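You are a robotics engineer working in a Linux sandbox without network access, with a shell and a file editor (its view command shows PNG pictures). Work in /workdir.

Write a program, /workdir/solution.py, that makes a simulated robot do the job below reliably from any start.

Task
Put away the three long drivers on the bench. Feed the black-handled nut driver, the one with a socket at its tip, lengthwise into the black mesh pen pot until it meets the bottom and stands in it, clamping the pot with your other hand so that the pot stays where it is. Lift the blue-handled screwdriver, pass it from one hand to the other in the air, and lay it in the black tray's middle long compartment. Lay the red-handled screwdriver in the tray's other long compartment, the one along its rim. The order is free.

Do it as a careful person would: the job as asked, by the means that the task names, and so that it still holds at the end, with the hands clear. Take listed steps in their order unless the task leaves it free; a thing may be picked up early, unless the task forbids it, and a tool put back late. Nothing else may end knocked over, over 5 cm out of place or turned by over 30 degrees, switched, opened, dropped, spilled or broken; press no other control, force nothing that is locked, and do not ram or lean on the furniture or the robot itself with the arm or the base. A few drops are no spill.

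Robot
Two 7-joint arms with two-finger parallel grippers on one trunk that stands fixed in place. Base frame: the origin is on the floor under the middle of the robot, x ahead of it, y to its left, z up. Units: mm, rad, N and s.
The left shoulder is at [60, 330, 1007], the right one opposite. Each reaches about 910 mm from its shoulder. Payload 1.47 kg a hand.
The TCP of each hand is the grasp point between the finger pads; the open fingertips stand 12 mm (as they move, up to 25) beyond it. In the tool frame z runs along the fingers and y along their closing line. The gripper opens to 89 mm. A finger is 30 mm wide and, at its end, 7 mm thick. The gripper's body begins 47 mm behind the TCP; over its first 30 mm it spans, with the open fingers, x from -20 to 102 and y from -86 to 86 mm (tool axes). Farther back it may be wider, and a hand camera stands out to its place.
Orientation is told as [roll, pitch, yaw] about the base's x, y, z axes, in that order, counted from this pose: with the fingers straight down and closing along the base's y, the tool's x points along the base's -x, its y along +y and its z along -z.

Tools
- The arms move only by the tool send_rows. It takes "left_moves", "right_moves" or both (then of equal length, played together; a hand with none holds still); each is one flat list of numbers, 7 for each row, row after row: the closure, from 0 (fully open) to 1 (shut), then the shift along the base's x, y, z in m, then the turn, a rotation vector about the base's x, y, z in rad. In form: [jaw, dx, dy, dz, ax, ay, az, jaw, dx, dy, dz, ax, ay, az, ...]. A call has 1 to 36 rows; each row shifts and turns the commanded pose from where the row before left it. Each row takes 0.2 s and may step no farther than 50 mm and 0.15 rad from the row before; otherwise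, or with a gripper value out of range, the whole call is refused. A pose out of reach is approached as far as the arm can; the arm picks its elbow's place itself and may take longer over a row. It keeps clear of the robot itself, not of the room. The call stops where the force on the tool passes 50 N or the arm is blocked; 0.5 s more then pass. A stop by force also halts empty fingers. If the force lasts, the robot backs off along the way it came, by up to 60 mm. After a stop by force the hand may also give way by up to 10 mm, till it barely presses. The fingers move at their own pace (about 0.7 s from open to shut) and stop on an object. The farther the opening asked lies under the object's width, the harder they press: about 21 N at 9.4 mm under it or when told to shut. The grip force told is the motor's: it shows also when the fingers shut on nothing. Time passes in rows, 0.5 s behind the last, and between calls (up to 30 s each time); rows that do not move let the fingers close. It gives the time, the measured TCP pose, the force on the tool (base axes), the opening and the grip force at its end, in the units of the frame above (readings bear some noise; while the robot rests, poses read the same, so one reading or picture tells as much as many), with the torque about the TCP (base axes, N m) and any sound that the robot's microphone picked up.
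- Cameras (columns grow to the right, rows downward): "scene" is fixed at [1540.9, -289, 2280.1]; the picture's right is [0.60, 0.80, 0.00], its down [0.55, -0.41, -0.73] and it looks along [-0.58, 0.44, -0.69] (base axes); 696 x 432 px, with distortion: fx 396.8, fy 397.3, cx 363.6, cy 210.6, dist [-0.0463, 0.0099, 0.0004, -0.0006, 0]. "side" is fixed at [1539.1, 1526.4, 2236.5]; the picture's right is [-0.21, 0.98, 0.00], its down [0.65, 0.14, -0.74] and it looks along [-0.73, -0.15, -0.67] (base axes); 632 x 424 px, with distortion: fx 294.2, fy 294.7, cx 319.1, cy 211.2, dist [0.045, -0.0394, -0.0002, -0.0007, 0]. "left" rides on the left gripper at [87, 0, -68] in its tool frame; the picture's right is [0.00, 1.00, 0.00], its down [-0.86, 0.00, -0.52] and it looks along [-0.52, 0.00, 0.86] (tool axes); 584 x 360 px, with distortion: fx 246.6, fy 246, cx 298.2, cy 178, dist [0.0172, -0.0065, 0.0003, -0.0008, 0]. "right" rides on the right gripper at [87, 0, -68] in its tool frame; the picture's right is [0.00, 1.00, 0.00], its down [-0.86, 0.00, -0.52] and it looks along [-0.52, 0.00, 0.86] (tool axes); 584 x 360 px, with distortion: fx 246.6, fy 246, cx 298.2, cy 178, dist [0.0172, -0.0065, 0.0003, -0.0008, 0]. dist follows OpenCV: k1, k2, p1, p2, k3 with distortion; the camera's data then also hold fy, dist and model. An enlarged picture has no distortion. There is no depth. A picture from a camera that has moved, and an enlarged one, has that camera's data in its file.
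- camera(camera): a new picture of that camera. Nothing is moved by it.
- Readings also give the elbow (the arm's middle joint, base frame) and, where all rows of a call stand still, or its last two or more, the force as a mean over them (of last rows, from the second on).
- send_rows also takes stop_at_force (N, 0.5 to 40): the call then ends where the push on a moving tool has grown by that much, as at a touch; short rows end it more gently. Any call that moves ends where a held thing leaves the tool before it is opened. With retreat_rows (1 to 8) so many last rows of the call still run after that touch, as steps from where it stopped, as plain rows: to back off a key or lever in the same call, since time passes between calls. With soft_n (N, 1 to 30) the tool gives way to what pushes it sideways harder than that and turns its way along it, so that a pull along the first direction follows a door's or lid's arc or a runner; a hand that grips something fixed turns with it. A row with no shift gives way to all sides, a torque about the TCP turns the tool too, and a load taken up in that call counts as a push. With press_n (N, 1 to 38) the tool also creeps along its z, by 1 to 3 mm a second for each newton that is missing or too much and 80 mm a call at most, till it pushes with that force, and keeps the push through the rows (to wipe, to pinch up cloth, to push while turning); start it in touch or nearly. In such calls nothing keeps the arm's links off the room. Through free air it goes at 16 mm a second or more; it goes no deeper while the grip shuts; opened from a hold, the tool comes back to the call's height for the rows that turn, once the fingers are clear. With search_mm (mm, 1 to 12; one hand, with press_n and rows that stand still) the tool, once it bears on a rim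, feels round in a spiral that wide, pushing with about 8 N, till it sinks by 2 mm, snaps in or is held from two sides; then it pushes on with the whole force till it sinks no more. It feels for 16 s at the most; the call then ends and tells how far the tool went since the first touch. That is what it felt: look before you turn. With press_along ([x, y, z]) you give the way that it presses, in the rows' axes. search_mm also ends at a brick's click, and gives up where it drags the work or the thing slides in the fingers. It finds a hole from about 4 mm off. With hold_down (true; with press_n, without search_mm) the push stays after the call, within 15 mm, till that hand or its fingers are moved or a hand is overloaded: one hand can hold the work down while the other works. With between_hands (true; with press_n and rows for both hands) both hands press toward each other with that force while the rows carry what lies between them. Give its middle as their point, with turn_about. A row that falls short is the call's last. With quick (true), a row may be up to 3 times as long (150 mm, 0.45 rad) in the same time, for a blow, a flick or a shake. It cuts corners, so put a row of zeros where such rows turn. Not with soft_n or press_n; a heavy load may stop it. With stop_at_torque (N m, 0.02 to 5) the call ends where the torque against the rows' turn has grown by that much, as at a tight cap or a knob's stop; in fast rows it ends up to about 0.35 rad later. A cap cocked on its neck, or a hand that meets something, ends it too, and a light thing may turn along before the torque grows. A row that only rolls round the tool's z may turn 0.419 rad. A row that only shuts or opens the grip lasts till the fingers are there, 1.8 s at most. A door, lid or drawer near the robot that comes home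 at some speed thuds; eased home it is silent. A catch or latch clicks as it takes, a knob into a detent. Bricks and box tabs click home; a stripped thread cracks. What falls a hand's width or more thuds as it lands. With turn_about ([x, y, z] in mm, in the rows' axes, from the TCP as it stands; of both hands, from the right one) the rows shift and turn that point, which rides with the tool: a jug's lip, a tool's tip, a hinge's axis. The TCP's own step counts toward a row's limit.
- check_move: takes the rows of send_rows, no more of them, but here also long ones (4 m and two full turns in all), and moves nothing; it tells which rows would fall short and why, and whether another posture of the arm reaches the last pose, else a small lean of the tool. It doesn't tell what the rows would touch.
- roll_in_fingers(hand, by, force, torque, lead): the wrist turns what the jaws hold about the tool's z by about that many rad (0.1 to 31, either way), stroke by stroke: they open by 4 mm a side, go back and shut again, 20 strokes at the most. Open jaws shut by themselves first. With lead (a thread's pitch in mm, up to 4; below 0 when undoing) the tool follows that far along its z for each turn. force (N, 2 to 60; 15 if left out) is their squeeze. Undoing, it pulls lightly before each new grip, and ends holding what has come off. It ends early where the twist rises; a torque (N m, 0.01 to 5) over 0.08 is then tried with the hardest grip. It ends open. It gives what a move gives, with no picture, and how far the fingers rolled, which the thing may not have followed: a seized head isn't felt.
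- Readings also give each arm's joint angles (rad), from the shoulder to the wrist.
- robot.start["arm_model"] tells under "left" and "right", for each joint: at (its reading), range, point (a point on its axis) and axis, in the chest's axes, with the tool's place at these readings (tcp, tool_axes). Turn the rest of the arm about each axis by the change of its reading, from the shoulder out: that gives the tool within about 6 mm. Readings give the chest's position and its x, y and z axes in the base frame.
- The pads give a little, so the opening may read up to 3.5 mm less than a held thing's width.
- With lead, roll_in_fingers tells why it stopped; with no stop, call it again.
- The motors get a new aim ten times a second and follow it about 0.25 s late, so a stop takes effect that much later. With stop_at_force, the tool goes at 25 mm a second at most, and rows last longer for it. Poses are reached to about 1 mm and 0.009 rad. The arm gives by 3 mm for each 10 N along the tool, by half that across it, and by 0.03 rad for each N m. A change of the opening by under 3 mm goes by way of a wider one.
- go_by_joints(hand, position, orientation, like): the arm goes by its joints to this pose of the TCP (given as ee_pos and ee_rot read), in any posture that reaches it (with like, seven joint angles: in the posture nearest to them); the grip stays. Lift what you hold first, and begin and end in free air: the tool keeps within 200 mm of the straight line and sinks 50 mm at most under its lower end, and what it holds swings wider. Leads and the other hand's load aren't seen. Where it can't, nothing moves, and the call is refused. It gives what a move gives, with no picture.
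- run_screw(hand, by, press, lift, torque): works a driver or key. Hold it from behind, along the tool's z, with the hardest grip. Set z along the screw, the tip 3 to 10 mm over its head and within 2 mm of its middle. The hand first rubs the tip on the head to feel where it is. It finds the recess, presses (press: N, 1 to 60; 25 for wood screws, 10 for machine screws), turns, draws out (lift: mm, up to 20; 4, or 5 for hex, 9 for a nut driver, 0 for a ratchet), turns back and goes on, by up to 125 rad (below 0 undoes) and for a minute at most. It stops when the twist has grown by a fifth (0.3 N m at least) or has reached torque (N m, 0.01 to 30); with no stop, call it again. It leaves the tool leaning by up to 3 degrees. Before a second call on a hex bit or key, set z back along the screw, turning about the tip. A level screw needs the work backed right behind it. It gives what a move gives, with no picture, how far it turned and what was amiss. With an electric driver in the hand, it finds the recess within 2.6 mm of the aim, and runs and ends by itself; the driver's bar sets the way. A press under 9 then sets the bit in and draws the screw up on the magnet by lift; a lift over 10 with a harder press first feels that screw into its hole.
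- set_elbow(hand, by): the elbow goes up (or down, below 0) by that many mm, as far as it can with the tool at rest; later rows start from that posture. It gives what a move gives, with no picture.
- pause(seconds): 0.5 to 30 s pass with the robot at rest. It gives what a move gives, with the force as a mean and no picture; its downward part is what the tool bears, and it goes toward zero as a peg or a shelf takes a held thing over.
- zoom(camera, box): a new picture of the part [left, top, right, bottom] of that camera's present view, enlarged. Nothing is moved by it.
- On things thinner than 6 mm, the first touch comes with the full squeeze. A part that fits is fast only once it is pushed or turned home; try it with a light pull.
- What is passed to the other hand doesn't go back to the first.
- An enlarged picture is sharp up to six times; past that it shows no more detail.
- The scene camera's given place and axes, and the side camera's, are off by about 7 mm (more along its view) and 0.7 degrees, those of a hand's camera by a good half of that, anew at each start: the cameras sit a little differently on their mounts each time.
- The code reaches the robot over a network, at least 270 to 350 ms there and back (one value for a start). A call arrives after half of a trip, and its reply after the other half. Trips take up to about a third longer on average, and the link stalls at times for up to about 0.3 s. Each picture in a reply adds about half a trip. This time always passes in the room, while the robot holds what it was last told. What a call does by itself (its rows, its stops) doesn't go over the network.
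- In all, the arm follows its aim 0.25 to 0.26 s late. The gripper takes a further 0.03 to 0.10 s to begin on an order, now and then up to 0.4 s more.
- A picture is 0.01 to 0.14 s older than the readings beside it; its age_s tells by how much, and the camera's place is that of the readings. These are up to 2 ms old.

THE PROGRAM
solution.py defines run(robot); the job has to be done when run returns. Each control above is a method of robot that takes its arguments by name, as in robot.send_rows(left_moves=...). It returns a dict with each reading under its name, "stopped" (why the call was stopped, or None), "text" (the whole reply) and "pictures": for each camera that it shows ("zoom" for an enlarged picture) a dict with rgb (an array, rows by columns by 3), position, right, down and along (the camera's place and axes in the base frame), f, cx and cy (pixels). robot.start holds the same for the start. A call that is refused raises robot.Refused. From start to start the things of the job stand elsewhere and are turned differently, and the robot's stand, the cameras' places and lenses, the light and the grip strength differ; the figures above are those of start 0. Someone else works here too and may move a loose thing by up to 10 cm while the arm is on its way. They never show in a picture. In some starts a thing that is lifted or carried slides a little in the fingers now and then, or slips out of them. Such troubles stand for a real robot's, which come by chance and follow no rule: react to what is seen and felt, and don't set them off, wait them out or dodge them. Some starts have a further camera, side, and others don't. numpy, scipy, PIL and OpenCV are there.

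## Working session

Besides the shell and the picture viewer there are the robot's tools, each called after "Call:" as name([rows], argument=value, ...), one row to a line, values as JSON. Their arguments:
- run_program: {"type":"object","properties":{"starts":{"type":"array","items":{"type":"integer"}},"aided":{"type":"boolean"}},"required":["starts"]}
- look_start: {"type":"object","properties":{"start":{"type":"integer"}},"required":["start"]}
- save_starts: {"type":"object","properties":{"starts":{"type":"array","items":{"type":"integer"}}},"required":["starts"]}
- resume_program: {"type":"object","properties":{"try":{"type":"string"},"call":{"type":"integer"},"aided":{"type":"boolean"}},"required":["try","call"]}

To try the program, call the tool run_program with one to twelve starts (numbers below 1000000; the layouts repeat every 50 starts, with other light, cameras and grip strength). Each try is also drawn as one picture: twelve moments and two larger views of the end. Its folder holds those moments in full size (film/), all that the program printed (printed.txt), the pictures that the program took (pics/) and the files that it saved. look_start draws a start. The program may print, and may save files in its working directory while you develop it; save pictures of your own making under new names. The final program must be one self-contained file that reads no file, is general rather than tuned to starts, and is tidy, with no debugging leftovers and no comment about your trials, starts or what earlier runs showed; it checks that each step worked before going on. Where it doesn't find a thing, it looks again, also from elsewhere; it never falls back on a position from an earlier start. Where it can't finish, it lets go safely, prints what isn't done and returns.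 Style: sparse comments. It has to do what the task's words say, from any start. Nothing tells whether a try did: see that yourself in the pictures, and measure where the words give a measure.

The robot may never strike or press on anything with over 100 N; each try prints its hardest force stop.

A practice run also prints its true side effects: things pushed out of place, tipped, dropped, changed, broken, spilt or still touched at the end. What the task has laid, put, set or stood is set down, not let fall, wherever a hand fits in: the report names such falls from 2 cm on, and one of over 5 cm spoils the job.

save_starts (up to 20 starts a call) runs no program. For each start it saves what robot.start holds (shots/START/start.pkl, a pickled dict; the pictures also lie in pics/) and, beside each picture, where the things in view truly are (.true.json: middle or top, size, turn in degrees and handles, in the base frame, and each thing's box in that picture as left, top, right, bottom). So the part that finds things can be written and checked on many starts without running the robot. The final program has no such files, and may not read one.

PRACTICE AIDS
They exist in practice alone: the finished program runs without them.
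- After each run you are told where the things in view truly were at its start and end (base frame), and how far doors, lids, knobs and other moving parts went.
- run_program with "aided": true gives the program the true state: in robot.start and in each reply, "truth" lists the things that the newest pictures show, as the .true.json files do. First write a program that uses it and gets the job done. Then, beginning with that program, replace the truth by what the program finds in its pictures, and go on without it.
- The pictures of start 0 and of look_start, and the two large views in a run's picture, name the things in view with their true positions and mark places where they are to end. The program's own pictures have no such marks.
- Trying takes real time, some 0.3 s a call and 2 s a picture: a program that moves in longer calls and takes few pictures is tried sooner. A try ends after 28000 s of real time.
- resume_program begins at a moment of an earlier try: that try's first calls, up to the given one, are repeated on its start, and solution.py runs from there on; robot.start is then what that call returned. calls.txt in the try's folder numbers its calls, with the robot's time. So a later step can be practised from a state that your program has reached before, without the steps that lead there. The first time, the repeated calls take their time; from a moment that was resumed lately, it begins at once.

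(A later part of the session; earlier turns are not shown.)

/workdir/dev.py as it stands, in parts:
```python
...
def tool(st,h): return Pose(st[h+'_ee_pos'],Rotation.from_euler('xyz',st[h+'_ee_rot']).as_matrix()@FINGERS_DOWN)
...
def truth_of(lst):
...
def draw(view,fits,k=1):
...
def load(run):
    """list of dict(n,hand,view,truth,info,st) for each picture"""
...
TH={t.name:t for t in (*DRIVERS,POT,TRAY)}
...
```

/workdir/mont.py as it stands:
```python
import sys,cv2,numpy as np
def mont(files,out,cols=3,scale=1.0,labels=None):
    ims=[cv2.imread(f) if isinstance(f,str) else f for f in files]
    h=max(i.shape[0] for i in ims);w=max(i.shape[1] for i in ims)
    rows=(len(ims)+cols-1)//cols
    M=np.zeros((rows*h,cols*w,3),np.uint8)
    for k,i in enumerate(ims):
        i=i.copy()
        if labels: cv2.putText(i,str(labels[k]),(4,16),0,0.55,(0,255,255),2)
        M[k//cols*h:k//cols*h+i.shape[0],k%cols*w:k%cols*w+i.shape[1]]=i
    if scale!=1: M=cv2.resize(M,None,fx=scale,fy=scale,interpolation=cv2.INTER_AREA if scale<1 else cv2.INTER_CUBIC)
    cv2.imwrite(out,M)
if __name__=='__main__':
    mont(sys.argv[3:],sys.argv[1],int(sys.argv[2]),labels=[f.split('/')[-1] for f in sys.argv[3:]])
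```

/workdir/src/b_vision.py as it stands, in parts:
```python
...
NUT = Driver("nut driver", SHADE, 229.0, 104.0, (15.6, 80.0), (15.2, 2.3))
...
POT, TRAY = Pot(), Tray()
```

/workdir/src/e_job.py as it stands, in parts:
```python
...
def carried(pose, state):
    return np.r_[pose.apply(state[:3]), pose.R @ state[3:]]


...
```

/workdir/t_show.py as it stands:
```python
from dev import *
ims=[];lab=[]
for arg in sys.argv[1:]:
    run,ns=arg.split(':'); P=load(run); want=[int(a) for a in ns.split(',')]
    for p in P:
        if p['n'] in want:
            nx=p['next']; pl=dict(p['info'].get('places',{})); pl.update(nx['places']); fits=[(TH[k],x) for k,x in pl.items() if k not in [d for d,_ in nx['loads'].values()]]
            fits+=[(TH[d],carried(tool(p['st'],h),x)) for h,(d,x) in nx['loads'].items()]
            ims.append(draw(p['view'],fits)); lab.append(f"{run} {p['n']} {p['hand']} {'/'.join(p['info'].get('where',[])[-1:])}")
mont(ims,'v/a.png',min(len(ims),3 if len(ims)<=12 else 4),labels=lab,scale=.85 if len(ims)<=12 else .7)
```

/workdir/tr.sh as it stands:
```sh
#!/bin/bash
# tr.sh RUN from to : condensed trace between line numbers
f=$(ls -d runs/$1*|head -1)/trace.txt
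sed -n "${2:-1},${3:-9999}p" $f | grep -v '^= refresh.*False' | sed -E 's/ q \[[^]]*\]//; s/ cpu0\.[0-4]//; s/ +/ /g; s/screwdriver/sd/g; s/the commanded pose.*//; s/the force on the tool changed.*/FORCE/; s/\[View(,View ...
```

Call:
run_program(starts=[11,13,14,15,16,17,18,19,20,21,22,23], aided=true)

```text
start 11: the program ran to its end; ended at 228 s after 105 calls; force stops 0; side effects: none; picture: runs/018_start11/film.png
truly, at the start (base frame, mm): pen pot middle [479.0, 29.0, 799.0], turned 65.0 degrees; nut driver middle [530.0, 220.0, 765.0], turned 90.0 degrees; instrument stand middle [24.0, 2170.0, 1025.0], turned 0.0 degrees; flat screwdriver middle [335.0, 342.0, 765.0], turned 92.0 degrees; tool tray top [450.0, -316.0, 754.0], turned 0.0 degrees; cross screwdriver middle [392.0, 0.0, 765.0], turned 91.0 degrees; tool tray top [450.0, -243.0, 754.0], turned 0.0 degrees; tool tray middle [450.0, -320.0, 767.0], turned 0.0 degrees; bolt middle [600.0, -240.0, 759.0], turned 96.0 degrees; bolt middle [615.0, -165.0, 759.0], turned 25.0 degrees; wide capacitor middle [630.0, -290.0, 763.0], turned -10.0 degrees; tall capacitor middle [608.0, -110.0, 765.0], turned -90.0 degrees; worn eraser middle [649.0, -350.0, 755.0], turned 40.0 degrees; slim capacitor middle [685.0, -140.0, 762.0], turned -50.0 degrees; spare rectifier board middle [650.0, -428.0, 770.0], turned 12.0 degrees; 10 ohm cement resistor middle [620.0, -40.0, 755.0], turned 65.0 degrees
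truly, at the end (base frame, mm): pen pot middle [478.0, 29.0, 799.0], turned 66.0 degrees; nut driver middle [478.0, 69.0, 867.0], turned -90.0 degrees; instrument stand middle [24.0, 2170.0, 1025.0], turned 0.0 degrees; flat screwdriver middle [449.0, -310.0, 761.0], turned 179.0 degrees; tool tray top [450.0, -316.0, 754.0], turned 0.0 degrees; cross screwdriver middle [451.0, -244.0, 769.0], turned -180.0 degrees; tool tray top [450.0, -243.0, 754.0], turned 0.0 degrees; tool tray middle [450.0, -320.0, 767.0], turned 0.0 degrees; aa battery middle [611.0, 384.0, 757.0], turned 40.0 degrees; sponge middle [660.0, -530.0, 766.0]; spare rectifier board middle [650.0, -428.0, 770.0], turned 12.0 degrees; worn eraser middle [649.0, -350.0, 755.0], turned 40.0 degrees; pliers middle [710.0, 447.0, 758.0], turned -8.0 degrees; aa battery middle [671.0, 356.0, 757.0], turned -20.0 degrees; wide capacitor middle [630.0, -290.0, 763.0], turned -10.0 degrees
truly, parts that move: green multimeter dial turns from -90 (shut) to 90 (open) degrees: -90 at the start, -90 to -90 on the way, -90 at the end

start 13: the program ran to its end; ended at 339 s after 157 calls; force stops 0; side effects: none; picture: runs/018_start13/film.png
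truly, at the start (base frame, mm): pen pot middle [548.0, -130.0, 799.0], turned 70.0 degrees; nut driver middle [594.0, 118.0, 765.0], turned 89.0 degrees; instrument stand middle [74.0, 2120.0, 1025.0], turned 0.0 degrees; flat screwdriver middle [443.0, 226.0, 765.0], turned 17.0 degrees; tool tray top [500.0, -366.0, 754.0], turned 0.0 degrees; cross screwdriver middle [387.0, -88.0, 765.0], turned -90.0 degrees; tool tray top [500.0, -293.0, 754.0], turned 0.0 degrees; tool tray middle [500.0, -370.0, 767.0], turned 0.0 degrees; bolt middle [650.0, -290.0, 759.0], turned 96.0 degrees; wide capacitor middle [680.0, -340.0, 763.0], turned -10.0 degrees; spare rectifier board middle [700.0, -478.0, 770.0], turned 12.0 degrees; worn eraser middle [699.0, -400.0, 755.0], turned 40.0 degrees; bolt middle [665.0, -215.0, 759.0], turned 25.0 degrees
truly, at the end (base frame, mm): pen pot middle [552.0, -134.0, 799.0], turned 67.0 degrees; nut driver middle [547.0, -95.0, 868.0], turned -88.0 degrees; instrument stand middle [74.0, 2120.0, 1025.0], turned 0.0 degrees; flat screwdriver middle [499.0, -358.0, 761.0], turned 2.0 degrees; tool tray top [500.0, -358.0, 754.0], turned 2.0 degrees; cross screwdriver middle [505.0, -286.0, 766.0], turned 171.0 degrees; tool tray top [498.0, -285.0, 754.0], turned 2.0 degrees; tool tray middle [501.0, -362.0, 767.0], turned 2.0 degrees; spare rectifier board middle [700.0, -478.0, 770.0], turned 12.0 degrees; sponge middle [710.0, -580.0, 766.0]; aa battery middle [661.0, 334.0, 757.0], turned 40.0 degrees; worn eraser middle [699.0, -400.0, 755.0], turned 40.0 degrees
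truly, parts that move: green multimeter dial turns from -90 (shut) to 90 (open) degrees: -90 at the start, -90 to -90 on the way, -90 at the end
Setback: the red screwdriver has slipped out of the right hand.
Setback: the red screwdriver has slipped out of the right hand.
Setback: the red screwdriver is not where it was.

start 14: the program ran to its end; ended at 234 s after 111 calls; force stops 0; side effects: none; picture: runs/018_start14/film.png
truly, at the start (base frame, mm): pen pot middle [512.0, -40.0, 799.0], turned 50.0 degrees; nut driver middle [580.0, 270.0, 765.0], turned 90.0 degrees; instrument stand middle [74.0, 2220.0, 1025.0], turned 0.0 degrees; flat screwdriver middle [397.0, 361.0, 765.0], turned 80.0 degrees; tool tray top [500.0, -266.0, 754.0], turned 0.0 degrees; cross screwdriver middle [397.0, 12.0, 765.0], turned -81.0 degrees; tool tray top [500.0, -193.0, 754.0], turned 0.0 degrees; tool tray middle [500.0, -270.0, 767.0], turned 0.0 degrees; bolt middle [650.0, -190.0, 759.0], turned 96.0 degrees; wide capacitor middle [680.0, -240.0, 763.0], turned -10.0 degrees; bolt middle [665.0, -115.0, 759.0], turned 25.0 degrees; worn eraser middle [699.0, -300.0, 755.0], turned 40.0 degrees; block battery middle [660.0, 125.0, 774.0], turned 30.0 degrees; spare rectifier board middle [700.0, -378.0, 770.0], turned 12.0 degrees; tall capacitor middle [658.0, -60.0, 765.0], turned -90.0 degrees; 10 ohm cement resistor middle [670.0, 10.0, 755.0], turned 65.0 degrees
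truly, at the end (base frame, mm): pen pot middle [512.0, -40.0, 799.0], turned 50.0 degrees; nut driver middle [519.0, -1.0, 868.0], turned -123.0 degrees; instrument stand middle [74.0, 2220.0, 1025.0], turned 0.0 degrees; flat screwdriver middle [499.0, -269.0, 761.0], turned -2.0 degrees; tool tray top [500.0, -266.0, 754.0], turned 0.0 degrees; cross screwdriver middle [500.0, -193.0, 769.0], turned -179.0 degrees; tool tray top [500.0, -193.0, 754.0], turned 0.0 degrees; tool tray middle [500.0, -270.0, 767.0], turned 0.0 degrees; aa battery middle [661.0, 434.0, 757.0], turned 40.0 degrees; sponge middle [710.0, -480.0, 766.0]; spare rectifier board middle [700.0, -378.0, 770.0], turned 12.0 degrees
truly, parts that move: green multimeter dial turns from -90 (shut) to 90 (open) degrees: -90 at the start, -90 to -90 on the way, -90 at the end

start 15: the program ran to its end; ended at 235 s after 113 calls; force stops 0; side effects: none; picture: runs/018_start15/film.png
truly, at the start (base frame, mm): pen pot middle [546.0, 66.0, 799.0], turned -62.0 degrees; nut driver middle [580.0, 270.0, 765.0], turned 90.0 degrees; instrument stand middle [74.0, 2220.0, 1025.0], turned 0.0 degrees; flat screwdriver middle [498.0, 346.0, 765.0], turned -98.0 degrees; tool tray top [500.0, -266.0, 754.0], turned 0.0 degrees; cross screwdriver middle [392.0, 168.0, 765.0], turned -85.0 degrees; tool tray top [500.0, -193.0, 754.0], turned 0.0 degrees; tool tray middle [500.0, -270.0, 767.0], turned 0.0 degrees
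truly, at the end (base frame, mm): pen pot middle [546.0, 66.0, 799.0], turned -61.0 degrees; nut driver middle [538.0, 105.0, 867.0], turned -84.0 degrees; instrument stand middle [74.0, 2220.0, 1025.0], turned 0.0 degrees; flat screwdriver middle [501.0, -266.0, 761.0], turned 0.0 degrees; tool tray top [500.0, -266.0, 754.0], turned 0.0 degrees; cross screwdriver middle [499.0, -192.0, 769.0], turned -180.0 degrees; tool tray top [500.0, -193.0, 754.0], turned 0.0 degrees; tool tray middle [500.0, -270.0, 767.0], turned 0.0 degrees; aa battery middle [661.0, 434.0, 757.0], turned 40.0 degrees; sponge middle [710.0, -480.0, 766.0]; spare rectifier board middle [700.0, -378.0, 770.0], turned 12.0 degrees
truly, parts that move: green multimeter dial turns from -90 (shut) to 90 (open) degrees: -90 at the start, -90 to -90 on the way, -90 at the end

start 16: the program ran to its end; ended at 550 s after 261 calls; force stops 0; side effects: screwdriver on the floor; screwdriver was dropped, not set down; cross screwdriver was let fall 73 cm into its place; picture: runs/018_start16/film.png
truly, at the start (base frame, mm): pen pot middle [543.0, -23.0, 799.0], turned -84.0 degrees; nut driver middle [580.0, 270.0, 765.0], turned 90.0 degrees; instrument stand middle [74.0, 2220.0, 1025.0], turned 0.0 degrees; flat screwdriver middle [493.0, 499.0, 765.0], turned 26.0 degrees; tool tray top [500.0, -266.0, 754.0], turned 0.0 degrees; cross screwdriver middle [407.0, 61.0, 765.0], turned 79.0 degrees; tool tray top [500.0, -193.0, 754.0], turned 0.0 degrees; tool tray middle [500.0, -270.0, 767.0], turned 0.0 degrees; bolt middle [650.0, -190.0, 759.0], turned 96.0 degrees; wide capacitor middle [680.0, -240.0, 763.0], turned -10.0 degrees; bolt middle [665.0,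 -115.0, 759.0], turned 25.0 degrees; tall capacitor middle [658.0, -60.0, 765.0], turned -90.0 degrees; worn eraser middle [699.0, -300.0, 755.0], turned 40.0 degrees
truly, at the end (base frame, mm): pen pot middle [544.0, -23.0, 799.0], turned -84.0 degrees; nut driver middle [541.0, 17.0, 867.0], turned -98.0 degrees; instrument stand middle [74.0, 2220.0, 1025.0], turned 0.0 degrees; flat screwdriver middle [499.0, -263.0, 761.0], turned 1.0 degrees; tool tray top [500.0, -266.0, 754.0], turned 0.0 degrees; cross screwdriver middle [273.0, 87.0, 33.0], turned 151.0 degrees; tool tray top [500.0, -193.0, 754.0], turned 0.0 degrees; tool tray middle [500.0, -270.0, 767.0], turned 0.0 degrees; aa battery middle [661.0, 434.0, 757.0], turned 40.0 degrees; sponge middle [710.0, -480.0, 766.0]; spare rectifier board middle [700.0, -378.0, 770.0], turned 12.0 degrees
truly, parts that move: green multimeter dial turns from -90 (shut) to 90 (open) degrees: -90 at the start, -90 to -90 on the way, -90 at the end
Setback: the red screwdriver has slipped out of the right hand.
Setback: the red screwdriver was not found.
Setback: the red screwdriver was not found.
Setback: the blue screwdriver is not where it was.
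Setback: the nut driver has slipped out of the left hand.
Setback: the red screwdriver was not found.
Setback: the red screwdriver was not found.
Not done: the red screwdriver has not been set down in its place.

start 17: the program ran to its end; ended at 235 s after 108 calls; force stops 0; side effects: none; picture: runs/018_start17/film.png
truly, at the start (base frame, mm): pen pot middle [425.0, -123.0, 799.0], turned 79.0 degrees; nut driver middle [580.0, 190.0, 765.0], turned -80.0 degrees; instrument stand middle [74.0, 2120.0, 1025.0], turned 0.0 degrees; flat screwdriver middle [511.0, 116.0, 765.0], turned 90.0 degrees; tool tray top [500.0, -366.0, 754.0], turned 0.0 degrees; cross screwdriver middle [408.0, 38.0, 765.0], turned 71.0 degrees; tool tray top [500.0, -293.0, 754.0], turned 0.0 degrees; tool tray middle [500.0, -370.0, 767.0], turned 0.0 degrees; block battery middle [660.0, 25.0, 774.0], turned 30.0 degrees; red test prod middle [692.0, 79.0, 756.0], turned 9.0 degrees
truly, at the end (base frame, mm): pen pot middle [425.0, -123.0, 799.0], turned 79.0 degrees; nut driver middle [432.0, -85.0, 868.0], turned -107.0 degrees; instrument stand middle [74.0, 2120.0, 1025.0], turned 0.0 degrees; flat screwdriver middle [500.0, -365.0, 761.0], turned 0.0 degrees; tool tray top [500.0, -366.0, 754.0], turned 0.0 degrees; cross screwdriver middle [500.0, -293.0, 769.0], turned -180.0 degrees; tool tray top [500.0, -293.0, 754.0], turned 0.0 degrees; tool tray middle [500.0, -370.0, 767.0], turned 0.0 degrees; spare rectifier board middle [700.0, -478.0, 770.0], turned 12.0 degrees; sponge middle [710.0, -580.0, 766.0]; aa battery middle [661.0, 334.0, 757.0], turned 40.0 degrees; worn eraser middle [699.0, -400.0, 755.0], turned 40.0 degrees
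truly, parts that move: green multimeter dial turns from -90 (shut) to 90 (open) degrees: -90 at the start, -90 to -90 on the way, -90 at the end

start 18: the program ran to its end; ended at 251 s after 108 calls; force stops 0; side effects: none; picture: runs/018_start18/film.png
truly, at the start (base frame, mm): pen pot middle [505.0, -151.0, 799.0], turned 89.0 degrees; nut driver middle [530.0, 170.0, 765.0], turned 90.0 degrees; instrument stand middle [24.0, 2120.0, 1025.0], turned 0.0 degrees; flat screwdriver middle [449.0, 83.0, 765.0], turned -93.0 degrees; tool tray top [450.0, -366.0, 754.0], turned 0.0 degrees; cross screwdriver middle [380.0, 50.0, 765.0], turned 90.0 degrees; tool tray top [450.0, -293.0, 754.0], turned 0.0 degrees; block battery middle [610.0, 25.0, 774.0], turned 30.0 degrees; 10 ohm cement resistor middle [620.0, -90.0, 755.0], turned 65.0 degrees; red test prod middle [642.0, 79.0, 756.0], turned 9.0 degrees; insulating tape middle [675.0, -25.0, 759.0], turned 0.0 degrees; tall capacitor middle [608.0, -160.0, 765.0], turned -90.0 degrees; 47 ohm cement resistor middle [675.0, -115.0, 755.0], turned 100.0 degrees; tool tray middle [450.0, -370.0, 767.0], turned 0.0 degrees; green multimeter dial middle [725.0, 178.0, 787.0], turned to -90.0 degrees (shut -90.0, open 90.0); bolt middle [615.0, -215.0, 759.0], turned 25.0 degrees
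truly, at the end (base frame, mm): pen pot middle [504.0, -151.0, 799.0], turned 90.0 degrees; nut driver middle [505.0, -110.0, 867.0], turned -89.0 degrees; instrument stand middle [24.0, 2120.0, 1025.0], turned 0.0 degrees; flat screwdriver middle [454.0, -361.0, 761.0], turned 178.0 degrees; tool tray top [450.0, -366.0, 754.0], turned 0.0 degrees; cross screwdriver middle [449.0, -292.0, 769.0], turned -180.0 degrees; tool tray top [450.0, -293.0, 754.0], turned 0.0 degrees; tool tray middle [450.0, -370.0, 767.0], turned 0.0 degrees; spare rectifier board middle [650.0, -478.0, 770.0], turned 12.0 degrees; sponge middle [660.0, -580.0, 766.0]; worn eraser middle [649.0, -400.0, 755.0], turned 40.0 degrees; aa battery middle [611.0, 334.0, 757.0], turned 40.0 degrees; wide capacitor middle [630.0, -340.0, 763.0], turned -10.0 degrees; bolt middle [600.0, -290.0, 759.0], turned 96.0 degrees; pliers middle [710.0, 397.0, 758.0], turned -8.0 degrees
truly, parts that move: green multimeter dial turns from -90 (shut) to 90 (open) degrees: -90 at the start, -90 to -90 on the way, -90 at the end

start 19: the program ran to its end; ended at 227 s after 105 calls; force stops 0; side effects: none; picture: runs/018_start19/film.png
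truly, at the start (base frame, mm): pen pot middle [596.0, -5.0, 799.0], turned -143.0 degrees; nut driver middle [594.0, 215.0, 765.0], turned 66.0 degrees; instrument stand middle [124.0, 2170.0, 1025.0], turned 0.0 degrees; flat screwdriver middle [544.0, 394.0, 765.0], turned -5.0 degrees; tool tray top [550.0, -316.0, 754.0], turned 0.0 degrees; cross screwdriver middle [457.0, 134.0, 765.0], turned -78.0 degrees; tool tray top [550.0, -243.0, 754.0], turned 0.0 degrees; tool tray middle [550.0, -320.0, 767.0], turned 0.0 degrees; block battery middle [710.0, 75.0, 774.0], turned 30.0 degrees; bolt middle [700.0, -240.0, 759.0], turned 96.0 degrees; bolt middle [715.0, -165.0, 759.0], turned 25.0 degrees; tall capacitor middle [708.0, -110.0, 765.0], turned -90.0 degrees; red test prod middle [742.0, 129.0, 756.0], turned 9.0 degrees; wide capacitor middle [730.0, -290.0, 763.0], turned -10.0 degrees
truly, at the end (base frame, mm): pen pot middle [595.0, -4.0, 799.0], turned -142.0 degrees; nut driver middle [590.0, 36.0, 867.0], turned -92.0 degrees; instrument stand middle [124.0, 2170.0, 1025.0], turned 0.0 degrees; flat screwdriver middle [549.0, -315.0, 761.0], turned 0.0 degrees; tool tray top [550.0, -316.0, 754.0], turned 0.0 degrees; cross screwdriver middle [549.0, -244.0, 769.0], turned -180.0 degrees; tool tray top [550.0, -243.0, 754.0], turned 0.0 degrees; tool tray middle [550.0, -320.0, 767.0], turned 0.0 degrees
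truly, parts that move: green multimeter dial turns from -90 (shut) to 90 (open) degrees: -90 at the start, -90 to -90 on the way, -90 at the end; top bench drawer slides from 0 (shut) to 360 (open) mm: 0 at the start, 0 to 0 on the way, 0 at the end

start 20: the program ran to its end; ended at 953 s after 272 calls; force stops 0; side effects: none; picture: runs/018_start20/film.png
truly, at the start (base frame, mm): pen pot middle [527.0, -116.0, 799.0], turned 78.0 degrees; nut driver middle [580.0, 170.0, 765.0], turned 90.0 degrees; instrument stand middle [74.0, 2120.0, 1025.0], turned 0.0 degrees; flat screwdriver middle [507.0, 379.0, 765.0], turned 7.0 degrees; tool tray top [500.0, -366.0, 754.0], turned 0.0 degrees; cross screwdriver middle [417.0, 98.0, 765.0], turned -107.0 degrees; tool tray top [500.0, -293.0, 754.0], turned 0.0 degrees; tool tray middle [500.0, -370.0, 767.0], turned 0.0 degrees; tall capacitor middle [658.0, -160.0, 765.0], turned -90.0 degrees; bolt middle [665.0, -215.0, 759.0], turned 25.0 degrees; bolt middle [650.0, -290.0, 759.0], turned 96.0 degrees; block battery middle [660.0, 25.0, 774.0], turned 30.0 degrees; wide capacitor middle [680.0, -340.0, 763.0], turned -10.0 degrees; 10 ohm cement resistor middle [670.0, -90.0, 755.0], turned 65.0 degrees
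truly, at the end (base frame, mm): pen pot middle [528.0, -115.0, 799.0], turned 77.0 degrees; nut driver middle [527.0, -75.0, 866.0], turned -92.0 degrees; instrument stand middle [74.0, 2120.0, 1025.0], turned 0.0 degrees; flat screwdriver middle [501.0, -363.0, 769.0], turned 1.0 degrees; tool tray top [500.0, -365.0, 754.0], turned 0.0 degrees; cross screwdriver middle [500.0, -292.0, 769.0], turned -180.0 degrees; tool tray top [500.0, -292.0, 754.0], turned 0.0 degrees; tool tray middle [500.0, -369.0, 767.0], turned 0.0 degrees; spare rectifier board middle [700.0, -478.0, 770.0], turned 12.0 degrees; sponge middle [710.0, -580.0, 766.0]; aa battery middle [661.0, 334.0, 757.0], turned 40.0 degrees; worn eraser middle [699.0, -400.0, 755.0], turned 40.0 degrees
truly, parts that move: green multimeter dial turns from -90 (shut) to 90 (open) degrees: -90 at the start, -90 to -90 on the way, -90 at the end
Setback: the blue screwdriver has slipped out of the left hand.
Setback: the nut driver has slipped out of the left hand.
Setback: the nut driver was not found.
Setback: the nut driver is not where it was.
Setback: the nut driver was not found.
Setback: the left hand did not get there (None).
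Setback: the left hand did not get there (None).
solution.py:1121: RuntimeWarning: invalid value encountered in scalar divide
  short = max(0.0, self.floor_at(pose.p) + self.TIP_GAP - lowest) / -pose.R[2, 2]
Setback: send_rows was refused: row 1 steps farther than a row can; nothing moved.

start 21: the program ran to its end; ended at 269 s after 123 calls; force stops 0; side effects: none; picture: runs/018_start21/film.png
truly, at the start (base frame, mm): pen pot middle [628.0, -81.0, 799.0], turned 70.0 degrees; nut driver middle [630.0, 170.0, 765.0], turned 90.0 degrees; instrument stand middle [124.0, 2120.0, 1025.0], turned 0.0 degrees; flat screwdriver middle [568.0, 272.0, 765.0], turned -88.0 degrees; tool tray top [550.0, -366.0, 754.0], turned 0.0 degrees; cross screwdriver middle [504.0, 65.0, 765.0], turned 85.0 degrees; tool tray top [550.0, -293.0, 754.0], turned 0.0 degrees; tool tray middle [550.0, -370.0, 767.0], turned 0.0 degrees
truly, at the end (base frame, mm): pen pot middle [629.0, -81.0, 799.0], turned 70.0 degrees; nut driver middle [622.0, -42.0, 868.0], turned -79.0 degrees; instrument stand middle [124.0, 2120.0, 1025.0], turned 0.0 degrees; flat screwdriver middle [552.0, -366.0, 767.0], turned 4.0 degrees; tool tray top [550.0, -366.0, 754.0], turned 0.0 degrees; cross screwdriver middle [550.0, -294.0, 769.0], turned -179.0 degrees; tool tray top [550.0, -293.0, 754.0], turned 0.0 degrees; tool tray middle [550.0, -370.0, 767.0], turned 0.0 degrees
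truly, parts that move: green multimeter dial turns from -90 (shut) to 90 (open) degrees: -90 at the start, -90 to -90 on the way, -90 at the end
Setback: the blue screwdriver has slipped out of the left hand.

start 22: the program ran to its end; ended at 236 s after 108 calls; force stops 0; side effects: none; picture: runs/018_start22/film.png
truly, at the start (base frame, mm): pen pot middle [454.0, -116.0, 799.0], turned -105.0 degrees; nut driver middle [580.0, 220.0, 765.0], turned 90.0 degrees; instrument stand middle [74.0, 2170.0, 1025.0], turned 0.0 degrees; flat screwdriver middle [511.0, 202.0, 765.0], turned 99.0 degrees; tool tray top [500.0, -316.0, 754.0], turned 0.0 degrees; cross screwdriver middle [405.0, 182.0, 765.0], turned -110.0 degrees; tool tray top [500.0, -243.0, 754.0], turned 0.0 degrees; block battery middle [660.0, 75.0, 774.0], turned 30.0 degrees; tool tray middle [500.0, -320.0, 767.0], turned 0.0 degrees; 10 ohm cement resistor middle [670.0, -40.0, 755.0], turned 65.0 degrees; red test prod middle [692.0, 129.0, 756.0], turned 9.0 degrees
truly, at the end (base frame, mm): pen pot middle [454.0, -115.0, 799.0], turned -105.0 degrees; nut driver middle [465.0, -79.0, 868.0], turned -133.0 degrees; instrument stand middle [74.0, 2170.0, 1025.0], turned 0.0 degrees; flat screwdriver middle [499.0, -315.0, 761.0], turned 0.0 degrees; tool tray top [500.0, -316.0, 754.0], turned 0.0 degrees; cross screwdriver middle [501.0, -241.0, 769.0], turned -180.0 degrees; tool tray top [500.0, -243.0, 754.0], turned 0.0 degrees; tool tray middle [500.0, -320.0, 767.0], turned 0.0 degrees; aa battery middle [661.0, 384.0, 757.0], turned 40.0 degrees; spare rectifier board middle [700.0, -428.0, 770.0], turned 12.0 degrees; sponge middle [710.0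, -530.0, 766.0]
truly, parts that move: green multimeter dial turns from -90 (shut) to 90 (open) degrees: -90 at the start, -90 to -90 on the way, -90 at the end; top bench drawer slides from 0 (shut) to 360 (open) mm: 0 at the start, 0 to 0 on the way, 0 at the end

start 23: the program ran to its end; ended at 273 s after 121 calls; force stops 0; side effects: none; picture: runs/018_start23/film.png
truly, at the start (base frame, mm): pen pot middle [471.0, -78.0, 799.0], turned 132.0 degrees; nut driver middle [630.0, 220.0, 765.0], turned 90.0 degrees; instrument stand middle [124.0, 2170.0, 1025.0], turned 0.0 degrees; flat screwdriver middle [539.0, 324.0, 765.0], turned -69.0 degrees; tool tray top [550.0, -316.0, 754.0], turned 0.0 degrees; cross screwdriver middle [488.0, 44.0, 765.0], turned -176.0 degrees; tool tray top [550.0, -243.0, 754.0], turned 0.0 degrees; tool tray middle [550.0, -320.0, 767.0], turned 0.0 degrees
truly, at the end (base frame, mm): pen pot middle [471.0, -78.0, 799.0], turned 132.0 degrees; nut driver middle [471.0, -41.0, 851.0], turned -93.0 degrees; instrument stand middle [124.0, 2170.0, 1025.0], turned 0.0 degrees; flat screwdriver middle [550.0, -314.0, 761.0], turned -1.0 degrees; tool tray top [550.0, -316.0, 754.0], turned 0.0 degrees; cross screwdriver middle [550.0, -243.0, 769.0], turned -180.0 degrees; tool tray top [550.0, -243.0, 754.0], turned 0.0 degrees; tool tray middle [550.0, -320.0, 767.0], turned 0.0 degrees
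truly, parts that move: green multimeter dial turns from -90 (shut) to 90 (open) degrees: -90 at the start, -90 to -90 on the way, -90 at the end
```

```bash
cd /workdir && ./tr.sh 018_start16 12 40 170; echo; ./tr.sh 018_start23 1 400 150 | grep -A32 "> feed"; echo;  ./tr.sh 015_start5 1 400 150 | grep -A22 "> feed" | tail -24
```

```text
> stow(red sd)
> pick(red sd,{'right': 0},{89.0: 0, 33.0: 1, 55.0: 2, 124.0: 5})
= plan_pick(red sd,{'right': 0},{89.0: 0, 33.0: 1, 55.0: 2, 124.0: 5}) -> [right,[89.00,-1,0,0,40.67],[ 0.76 0.26 0.1 1.89 -0.06 1.05 2.65]] cpu0.5
 5 go_b left t17 [ 379.5 520. 1048.5] w 88.9 89.0 F [0.8, 0.7, 0.2] g 0.1 
 6 go_b right t21 [406.3 56. 906.7] w 88.9 89.0 F [0.6, 0.1, 1.0] g 0.0 
 7 send right t23 [406.5 55.5 906.7] w 88.9 40.5 F [0.7, -1.4, -1.0] g 0.0 
 8 camera right
= follow(red sd,) -> 0.83 [398.29 11.65 763.1 0.2 0.98 -0.06]
 9 send right t26 [406.4 52.2 826.5] w 88.9 40.5 F [0.0, 1.0, 0.4] g 0.1 
 10 camera right
= follow(red sd,) -> 1.03 [398.03 11.81 764.05 0.2 0.98 -0.05]
 11 send right t30 [405.6 48.6 775.7] w 88.9 40.5 F [-0.1, 0.0, 0.0] g 0.1 
 12 send right t32 [405.5 48.9 775.9] w 88.9 27.3 F [0.2, -0.2, -0.5] g 25.1 
 13 send right t35 [450. 49.6 900.2] w 88.9 0.0 F [-0.6, 0.4, 0.6] g 17.9 stopped in row 12 (right hand): the held thing left the tool; 
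! pick(red sd,{'right': 0},{89.0: 0, 33.0: 1, 55.0: 2, 124.0: 5}) Slipped('the red sd has slipped out of the right hand')
! stow(red sd) Slipped('the red sd has slipped out of the right hand')
> withdraw()
> search(red sd)
 14 go_b right t40 [ 380. -520.2 1048.7] w 88.9 0.0 F [0.4, 0.4, 0.0] g 18.8 
 15 send left t42 [ 379.9 519.7 1048.6] w 88.9 0.0 F [-0.5, 0.0, 0.3] g 0.1 
 16 go_b left t45 [ 387.4 49.7 1089. ] w 88.9 0.0 F [0.0, -1.1, 1.1] g 0.0 
 17 camera left
= identify(red sd,) -> False None
 18 send left t48 [ 387.4 49.7 1089. ] w 88.9 0.0 F [0.3, 0.3, 0.6] g 0.1 
 19 go_b left t49 [ 387.2 0.3 1088.5] w 88.9 0.0 F [-0.5, -0.9, 0.1] g 0.0 
 20 camera left

> feed(left)
 96 go_b left t213 [ 493.4 101.4 1015.5] w 32.8 79.2 F [0.7, -0.2, -0.8] g 18.9 
 97 go_b left t215 [ 471. 86.5 1074.8] w 32.8 79.2 F [-0.2, -0.3, -1.2] g 18.8 
 98 camera left
= check_load(left,) -> 35.84 [ 7.11 0. 12.9 0.98 0. -0.2 ]
 99 send left t219 [ 471.2 -54.3 1063.3] w 32.8 79.2 F [-0.5, 0.2, -1.8] g 18.7 
 100 camera left
= check_load(left,) -> 28.65 [19.95 -0. 14.36 1. -0. -0.07]
 101 send left t222 [ 470.8 -52.4 1062.9] w 32.8 79.2 F [0.2, -0.5, -1.6] g 19.0 
 102 send left t229 [471.3 -52. 948.8] w 32.8 79.2 F [0.0, 0.2, 1.1] g 17.5 stopped in row 31 (left hand): FORCE
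 103 send left t233 [470.8 -18. 946.9] w 32.8 79.2 F [-0.4, 0.6, -1.4] g 18.5 
 104 send left t235 [470.8 -17.9 946.9] w 69.1 79.2 F [-0.3, 0.6, 0.9] g 0.0 
 105 send left t239 [471. 122.4 977.4] w 69.1 79.2 F [0.1, -0.2, 0.3] g 0.1 
 106 send right t241 [472. -82.8 836.9] w 69.1 88.9 F [-0.2, 0.1, 0.0] g 0.1 
 107 send right t244 [ 496.2 -174. 870.5] w 69.1 88.9 F [0.3, 0.0, 0.9] g 0.0 
 108 go_b left t247 [ 379.8 520.1 1050.1] w 69.1 88.9 F [0.5, -0.6, 0.0] g 0.0 
> inspect(pen pot,nut driver)
 109 send right t248 [ 496.2 -173.9 870.4] w 69.1 88.9 F [0.5, -0.3, -0.2] g 0.0 
 110 go_b right t252 [ 482.6 -172.9 1058.9] w 69.1 88.9 F [-0.2, -0.9, 0.1] g 0.2 
 111 camera right
= follow(pen pot,) -> 1.92 [471.43 -77.27 750.76]
= follow(nut driver,,0.30) -> 39.97 [476.1 -9.25 913.16 -0.02 -0.56 -0.83] cpu1.3
= in_place(nut driver) -> True 
= in_place(red sd) -> True 
> inspect(tray,red sd)
 112 send right t256 [ 482.7 -172.9 1058.8] w 69.1 88.9 F [-0.2, -0.5, -0.1] g 0.2 
 113 go_b right t258 [ 486.6 -319.4 1040.3] w 69.1 88.9 F [0.4, -0.3, -0.5] g 0.2 
 114 camera right
= follow(tray,) -> 0.32 [ 550.05 -318.92 750.28 0. ]
= follow(red sd,,0.30) -> 0.33 [ 600.88 -240.8 768.09 -1. 0.01 -0.06]
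= in_place(red sd) -> True 
= in_place(blue sd) -> True 
> inspect(tray,blue sd)

--
> feed(left)
 144 go_b left t313 [ 504.7 230.9 1004.4] w 33.3 79.4 F [-0.4, 0.1, -0.7] g 25.1 
 145 go_b left t315 [ 533. 140.7 1070.7] w 33.3 79.4 F [0.0, -0.2, -1.4] g 24.9 
 146 camera left
= check_load(left,) -> 5.17 [17.28 0. 10.95 1. 0. -0.07]
 147 send left t319 [ 556.2 3.5 1075.9] w 33.3 79.4 F [-0.4, 0.1, -1.3] g 25.3 
 148 camera left
= check_load(left,) -> 0.65 [17.7 0. 10.49 1. 0. -0.07]
 149 send left t321 [ 557.5 3.2 1061.1] w 33.3 79.4 F [0.6, -0.3, -1.7] g 24.9 
 150 send left t328 [558.3 3.1 946.2] w 33.3 79.4 F [0.5, 0.8, 1.5] g 25.5 stopped in row 31 (left hand): FORCE
 151 send left t332 [550.9 38.2 944.9] w 33.3 79.4 F [-0.1, -0.6, -0.7] g 24.4 
 152 send left t334 [550.8 38.3 944.9] w 69.2 79.4 F [0.1, 0.8, 1.1] g 0.0 
 153 send left t338 [526.9 176.1 975.4] w 69.2 79.4 F [-0.5, 0.2, 0.3] g 0.0 
 154 send right t340 [560.5 -23.7 834.9] w 69.2 88.6 F [-0.5, -0.5, 0.5] g 0.1 
 155 send right t342 [ 560.6 -120.6 860.8] w 69.2 88.6 F [0.0, 0.0, 0.8] g 0.1 
 156 go_b left t345 [ 379.5 520.2 1049.1] w 69.2 88.6 F [-0.4, 0.5, 0.0] g 0.0 
> inspect(pen pot,nut driver)
 157 send right t347 [ 560.5 -120.2 860.8] w 69.2 88.6 F [-0.9, -0.2, 0.1] g 0.0 
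 158 go_b right t349 [ 536.7 -145.4 1035.2] w 69.2 88.6 F [0.2, 0.4, -0.2] g 0.0 
 159 camera right
= follow(pen pot,) -> 2.92 [559.82 -16.8 750.31]
= follow(nut driver,,0.30) -> 30.15 [546.04 44.01 911.24 0.17 -0.31 -0.93]
= in_place(nut driver) -> True 
```

```bash
cd /workdir && cat > t_land.py <<'EOF'
from dev import *
import os
for f in sorted(sum([glob.glob(f'/workdir/runs/{r}*/log.pkl') for r in sys.argv[1:]],[])):
    L=pickle.load(open(f,'rb')); st=L[0][2]; T0=truth_of(L[0][2].get('truth',[])+sum([e[2].get('truth',[]) for e in L[:6]],[])); tx=T0[TRAY][0] if TRAY in T0 else np.nan
    for n,(name,k,r,info) in enumerate(L):
        if name in('camera','start','pad'): continue
        for h,(d,x) in info['loads'].items():
            if r[h+'_width']<1.2 and st[h+'_width']>=1.2:
                a=carried(tool(st,h),x); b=carried(tool(r,h),x); land=None
                for e in L[n+1:n+40]:
                    if e[0]=='camera' and TH[d] in (T:=truth_of(e[2].get('truth',[]))): land=T[TH[d]]; break
                o=np.array([tx,0,750])
                print(os.path.basename(os.path.dirname(f)),n,d[:4],info['where'][-1][:6],name[:4],'from',(a[:3]-o).round().astype(int),'stop',(b[:3]-o).round().astype(int),b[3:].round(1),'land',None if land is None else ((land[:3]-o).round().astype(int),land[3:5].round(1)))
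        st=r
EOF
python t_land.py 009 01 | sed 's/array//g'
```

```text
009_start0 16 red  lay go_b from [-82 224 145] stop [  48 -242  147] [-1.  -0.  -0.1] land None
010_start0 36 blue hand_o go_b from [ -2 166 145] stop [-63 171 131] [-0.8 -0.3  0.6] land (([-35, 175,  15]), ([-0.5,  0.9]))
010_start0 189 nut  put_ba send from [ 86 395 127] stop [ 86 396  99] [-0.1 -1.  -0. ] land None
014_start2 15 red  lay go_b from [-70  50 145] stop [  56 -243  147] [-1.  -0.  -0.1] land (([  62, -248,   19]), ([-1. ,  0.1]))
014_start2 33 red  withdr send from [  50 -243   67] stop [  50 -245  181] [-1. -0. -0.] land (([  53, -227,   19]), ([-1. ,  0.1]))
014_start2 191 nut  pick send from [ 13 261  14] stop [ 13 261 135] [-0. -1. -0.] land (([ 11, 265,  15]), ([ 0., -1.]))
014_start2 202 nut  pick send from [ 11 265  14] stop [  9 265 144] [ 0. -1. -0.] land (([ 36, 267,  13]), ([-0., -1.]))
014_start4 13 red  pick send from [-110   50   14] stop [-110   48  140] [ 0.2  1.  -0.1] land (([-29,  48,  13]), ([-0.2,  1. ]))
014_start4 32 red  withdr send from [  49 -243   69] stop [  50 -243  200] [-1.  -0.  -0.1] land (([  53, -254,   14]), ([-1.,  0.]))
014_start5 80 red  withdr send from [  51 -244   68] stop [  51 -243  209] [-1.   0.  -0.1] land (([  55, -243,   19]), ([-1. ,  0.1]))
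014_start5 248 red  pick send from [-113   64   14] stop [-114   65  137] [ 0.3 -1.  -0.1] land (([-183,  -59, -712]), ([-0.9,  0.4]))
014_start6 35 red  search go_b from [  45 -299  205] stop [  98 -401  155] [-1.  0. -0.] land (([  64, -279,   12]), ([-1. ,  0.1]))
014_start6 77 blue pick send from [-46 358  14] stop [-47 358 137] [-0.2 -1.  -0. ] land (([ 39, 317,  15]), ([-0.7, -0.7]))
015_start11 13 red  pick send from [-58 -51  15] stop [-57 -50 146] [-0.   1.  -0.1] land (([ -4, -34,  13]), ([-0.4,  0.9]))
015_start11 28 red  lay send from [  48 -244  146] stop [  50 -244   70] [-1.  -0.  -0.1] land (([  44, -258,   15]), ([-1. , -0.1]))
015_start11 113 blue pick send from [-113  287   16] stop [-113  285  131] [-0.  1. -0.] land (([-119,  277,   15]), ([-0.,  1.]))
015_start12 17 red  lay go_b from [ -3  64 145] stop [ 73 -96 155] [-0.6  0.8 -0. ] land (([-102,   81,   15]), ([0.6, 0.8]))
015_start2 47 blue hand_o go_b from [ 11 447 144] stop [ -7 257 181] [-1.   0.1 -0. ] land (([-16, 385,  15]), ([-0.6,  0.8]))
015_start5 35 blue pick send from [  0 166  14] stop [  1 166 145] [ 0.  1. -0.] land (([ 46, 164,   7]), ([-0.1,  1. ]))
015_start5 50 blue hand_o go_b from [ 11 227 185] stop [-48 180 169] [ 1. -0.  0.] land (([-145,  143,   12]), ([ 1. , -0.3]))
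015_start5 99 nut  pick send from [ 81 159  14] stop [ 82 160 134] [-0.  1. -0.] land (([ 84, 152,  15]), ([-0.,  1.]))
015_start5 120 nut  feed go_b from [ -6 128 241] stop [ -6 126 241] [-0.2  0.7 -0.7] land (([-82,  78,  15]), ([0.3, 0.9]))
018_start13 13 red  pick send from [-112  -37   13] stop [-16 -36 124] [-0.  -1.  -0.1] land (([ 37, -58,  15]), ([-0.5, -0.9]))
018_start13 27 red  lay go_b from [  93 -160  208] stop [  51 -292  148] [-1.  -0.  -0.1] land (([  51, -274,   16]), ([-1.,  0.]))
018_start16 13 red  pick send from [-102   12   14] stop [-57  12 138] [ 0.2  1.  -0.1] land (([-190,   60, -713]), ([-0.9,  0.4]))
018_start16 147 nut  feed go_b from [-17 149 238] stop [ 17 125 308] [-0.  0. -1.] land (([-56,  36,  15]), ([0., 1.]))
018_start20 35 blue pick send from [-48 373  15] stop [-33 372 145] [ 1.   0.1 -0. ] land (([-31, 329,   7]), ([1. , 0.3]))
018_start20 96 nut  feed send from [ 27  34 307] stop [ 26 -97 310] [ 0.  0. -1.] land (([ 10, -99, 115]), ([0.2, 1. ]))
018_start21 41 blue pick send from [-40 283  15] stop [ -1 280 130] [-0. -1. -0.] land (([ 54, 273,  12]), ([-0.4, -0.9]))
```

```bash
cd /workdir && ./tr.sh 018_start20 1 600 165 | awk '/ 96 send/{f=1} f' | grep -v "camera\|send\|go_b" | head -90; python t_show.py 018_start23:98,100 018_start20:99,102,105,108
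```

```text
! feed(left) Slipped('the nut driver has slipped out of the left hand')
! stand() Slipped('the nut driver has slipped out of the left hand')
> withdraw()
> search(nut driver)
= identify(nut driver,) -> False None cpu2.3
= identify(nut driver,) -> False None cpu17.1
= identify(nut driver,) -> False None cpu15.4
= identify(nut driver,) -> False None cpu15.8
= identify(nut driver,) -> False None cpu16.7
= identify(nut driver,) -> False None cpu13.6
= identify(nut driver,) -> False None cpu13.2
= identify(nut driver,) -> False None cpu13.0
= identify(nut driver,) -> False None cpu14.2
= identify(nut driver,) -> False None cpu16.7
! search(nut driver) NoWay('the nut driver was not found')
> withdraw()
> search(nut driver)
= identify(nut driver,) -> False None cpu2.4
= identify(nut driver,) -> True [ 159.87 -552.93 764.86 1. 0.04 -0.04] cpu17.8
= in_place(nut driver) -> False 
> stand()
> pick(nut driver,{'left': 0, 'right': 3},{33.0: 0, 55.0: 1, 89.0: 3, 124.0: 8})
= plan_pick(nut driver,{'left': 0, 'right': 3},{33.0: 0, 55.0: 1, 89.0: 3, 124.0: 8}) -> [right,[33.00,1,0,14,47.57],[-0.94 -0.42 -0.31 2.57 -0.09 1.22 -1.2 ]] cpu0.
! follow(nut driver,) Lost('the nut driver is not where it was')
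! pick(nut driver,{'left': 0, 'right': 3},{33.0: 0, 55.0: 1, 89.0: 3, 124.0: 8}) Lost('the nut driver is not where it was')
! stand() Lost('the nut driver is not where it was')
> withdraw()
> search(nut driver)
= identify(nut driver,) -> False None cpu1.9
= identify(nut driver,) -> False None cpu16.3
= identify(nut driver,) -> False None cpu17.3
= identify(nut driver,) -> False None cpu17.0
= identify(nut driver,) -> False None cpu16.2
= identify(nut driver,) -> False None cpu16.1
= identify(nut driver,) -> False None cpu18.3
= identify(nut driver,) -> False None cpu15.5
= identify(nut driver,) -> False None cpu11.1
= identify(nut driver,) -> False None cpu13.9
! search(nut driver) NoWay('the nut driver was not found')
> withdraw()
= in_place(red sd) -> True 
> inspect(tray,red sd)
= follow(tray,) -> 1.77 [ 501.37 -369.85 749.89 0. ]
= follow(red sd,,0.30) -> 1.43 [ 551.26 -291.57 767.83 -1. 0.01 -0.06]
= in_place(red sd) -> True 
= in_place(blue sd) -> True 
> inspect(tray,blue sd)
= follow(tray,) -> 0.23 [ 501.18 -369.72 749.88 0. ]
= follow(blue sd,,0.30) -> 1.52 [ 446.67 -363.37 768.76 1. 0.01 -0.05]
= in_place(blue sd) -> True 
> search(nut driver)
= identify(nut driver,) -> False None cpu1.9
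= identify(nut driver,) -> False None cpu16.6
= identify(nut driver,) -> False None cpu17.9
= identify(nut driver,) -> False None cpu17.5
= identify(nut driver,) -> False None cpu16.4
= identify(nut driver,) -> False None cpu15.9
= identify(nut driver,) -> False None cpu18.2
= identify(nut driver,) -> False None cpu15.2
= identify(nut driver,) -> True [523.69 -39.59 926.31 -0.02 -0.04 -1. ] cpu11.0
= in_place(nut driver) -> False 
> stand()
> pick(nut driver,{'left': 0, 'right': 3},{33.0: 0, 55.0: 1, 89.0: 3, 124.0: 8})
= plan_pick(nut driver,{'left': 0, 'right': 3},{33.0: 0, 55.0: 1, 89.0: 3, 124.0: 8}) -> [left,[33.00,1,0,150,62.57],[-0.17 0.47 0.13 2.12 1.51 1.58 0.58]] 
= follow(nut driver,) -> 2.94 [523.5 -39.26 926.83 -0. 0.02 -1. ]
! pick(nut driver,{'left': 0, 'right': 3},{33.0: 0, 55.0: 1, 89.0: 3, 124.0: 8}) Failed('the left hand did not get there (None)')
! stand() Failed('the left hand did not get there (None)')
> withdraw()
= in_place(nut driver) -> False 
> stand()
> pick(nut driver,{'left': 0, 'right': 3},{33.0: 0, 55.0: 1, 89.0: 3, 124.0: 8})
= plan_pick(nut driver,{'left': 0, 'right': 3},{33.0: 0, 55.0: 1, 89.0: 3, 124.0: 8}) -> [left,[33.00,1,0,30,62.57],[-0.17 0.85 0.23 1.43 1.15 1.78 0.87]] 
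= follow(nut driver,) -> 2.87 [524.18 -37.41 925.81 0.02 0.05 -1. ]
! pick(nut driver,{'left': 0, 'right': 3},{33.0: 0, 55.0: 1, 89.0: 3, 124.0: 8}) Failed('the left hand did not get there (None)')
! stand() Failed('the left hand did not get there (None)')
> withdraw()
= in_place(nut driver) -> False 
> stand()
> pick(nut driver,{'left': 0, 'right': 3},{33.0: 0, 55.0: 1, 89.0: 3, 124.0: 8})
= plan_pick(nut driver,{'left': 0, 'right': 3},{33.0: 0, 55.0: 1, 89.0: 3, 124.0: 8}) -> [left,[33.00,1,0,0,62.57],[-0.17 0.77 0.21 1.53 1.17 1.73 0.84]] 
= follow(nut driver,) -> 20.67 [529.82 -24.06 923.41 0.14 0.31 -0.94]
= plan_pick(nut driver,{'left': 0, 'right': 3},{33.0: 0, 55.0: 1, 89.0: 3, 124.0: 8}) -> [left,[33.00,1,0,0,62.57],[-0.09 0.65 0.16 1.44 1. 1.68 0.99]] 
= follow(nut driver,) -> 28.40 [522.63 -41.66 925.61 -0.03 -0.07 -1. ]
! follow(red sd,,0.66) Lost('the red sd is not where it was')
! follow(blue sd,,0.66) Lost('the blue sd is not where it was')
= plan_pick(nut driver,{'left': 0, 'right': 3},{33.0: 0, 55.0: 1, 89.0: 3, 124.0: 8}) -> [left,[33.00,1,0,180,62.57],[-0.19 0.95 0.25 1.39 1.17 1.82 0.84]] 
= follow(nut driver,) -> 5.46 [523.95 -37.5 925.83 -0.01 -0.01 -1. ]
= follow(nut driver,) -> 1.33 [523.88 -37.64 925.7 0. 0.01 -1. ]
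> withdraw()
= in_place(nut driver) -> False 
```

```bash
cd /workdir && ./tr.sh 018_start20 1 600 165 | grep " camera" | awk '{printf "%s%s ", $1, substr($3,1,1)}'; python - <<'EOF'
from dev import *
P=load('018_start20')
want=[p for p in P if p['n']>96 and p['info']['where'][-1] in('search','pick')]
print([ (p['n'],p['info']['where'][-1][:1]) for p in want])
for p in want[:1]+want[-8:]: print(p['n'],[ (t['centre'],t.get('yaw'),t['size']) for t in p['raw'] if t['name']=='nut driver'])
sel=want[:3]+want[-9:]
mont([draw(p['view'],[(NUT,p['next']['places'].get('nut driver')),(POT,p['next']['places'].get('pen pot'))]) for p in sel],'v/b.png',4,labels=[str(p['n']) for p in sel],scale=.7)
EOF
```

```text
2l 4r 8r 10r 14r 16r 18r 26r 30l 32l 38l 41l 43l 47l 52l 53r 55l 56r 62r 65r 67r 75r 79l 81l 85l 88r 90r 95l 103r 107l 110l 114r 117r 121l 124l 127l 131r 135l 139r 143l 147r 150r 153r 156r 159r 163l 167r 171l 174l 177l 180l 184r 186r 189r 192r 195r 198r 202l 206r 210l 213l 216l 219l 224l 228l 231l 234l 236l 240l 242l 246l 251r 253r 258l 260l 271r [(103, 's'), (107, 's'), (110, 's'), (114, 's'), (117, 's'), (121, 's'), (124, 's'), (127, 's'), (131, 's'), (135, 's'), (139, 's'), (143, 's'), (147, 'p'), (150, 's'), (153, 's'), (156, 's'), (159, 's'), (163, 's'), (167, 's'), (171, 's'), (174, 's'), (177, 's'), (180, 's'), (189, 's'), (192, 's'), (195, 's'), (198, 's'), (202, 's'), (206, 's'), (210, 's'), (213, 's'), (216, 's'), (219, 'p'), (224, 'p'), (228, 'p'), (231, 'p'), (234, 'p'), (236, 'p'), (240, 'p'), (242, 'p'), (246, 'p')]
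103 [([524.0, -38.0, 865.0], 77.0, [229.0, 34.0, 30.0])]
224 [([524.0, -38.0, 865.0], 77.0, [229.0, 34.0, 30.0])]
228 [([524.0, -38.0, 865.0], 77.0, [229.0, 34.0, 30.0])]
231 [([524.0, -38.0, 865.0], 77.0, [229.0, 34.0, 30.0])]
234 [([524.0, -38.0, 865.0], 77.0, [229.0, 34.0, 30.0])]
236 [([524.0, -38.0, 865.0], 77.0, [229.0, 34.0, 30.0])]
240 [([524.0, -38.0, 865.0], 77.0, [229.0, 34.0, 30.0])]
242 [([524.0, -38.0, 865.0], 77.0, [229.0, 34.0, 30.0])]
246 [([524.0, -37.0, 994.0], 71.0, [229.0, 34.0, 30.0])]
```

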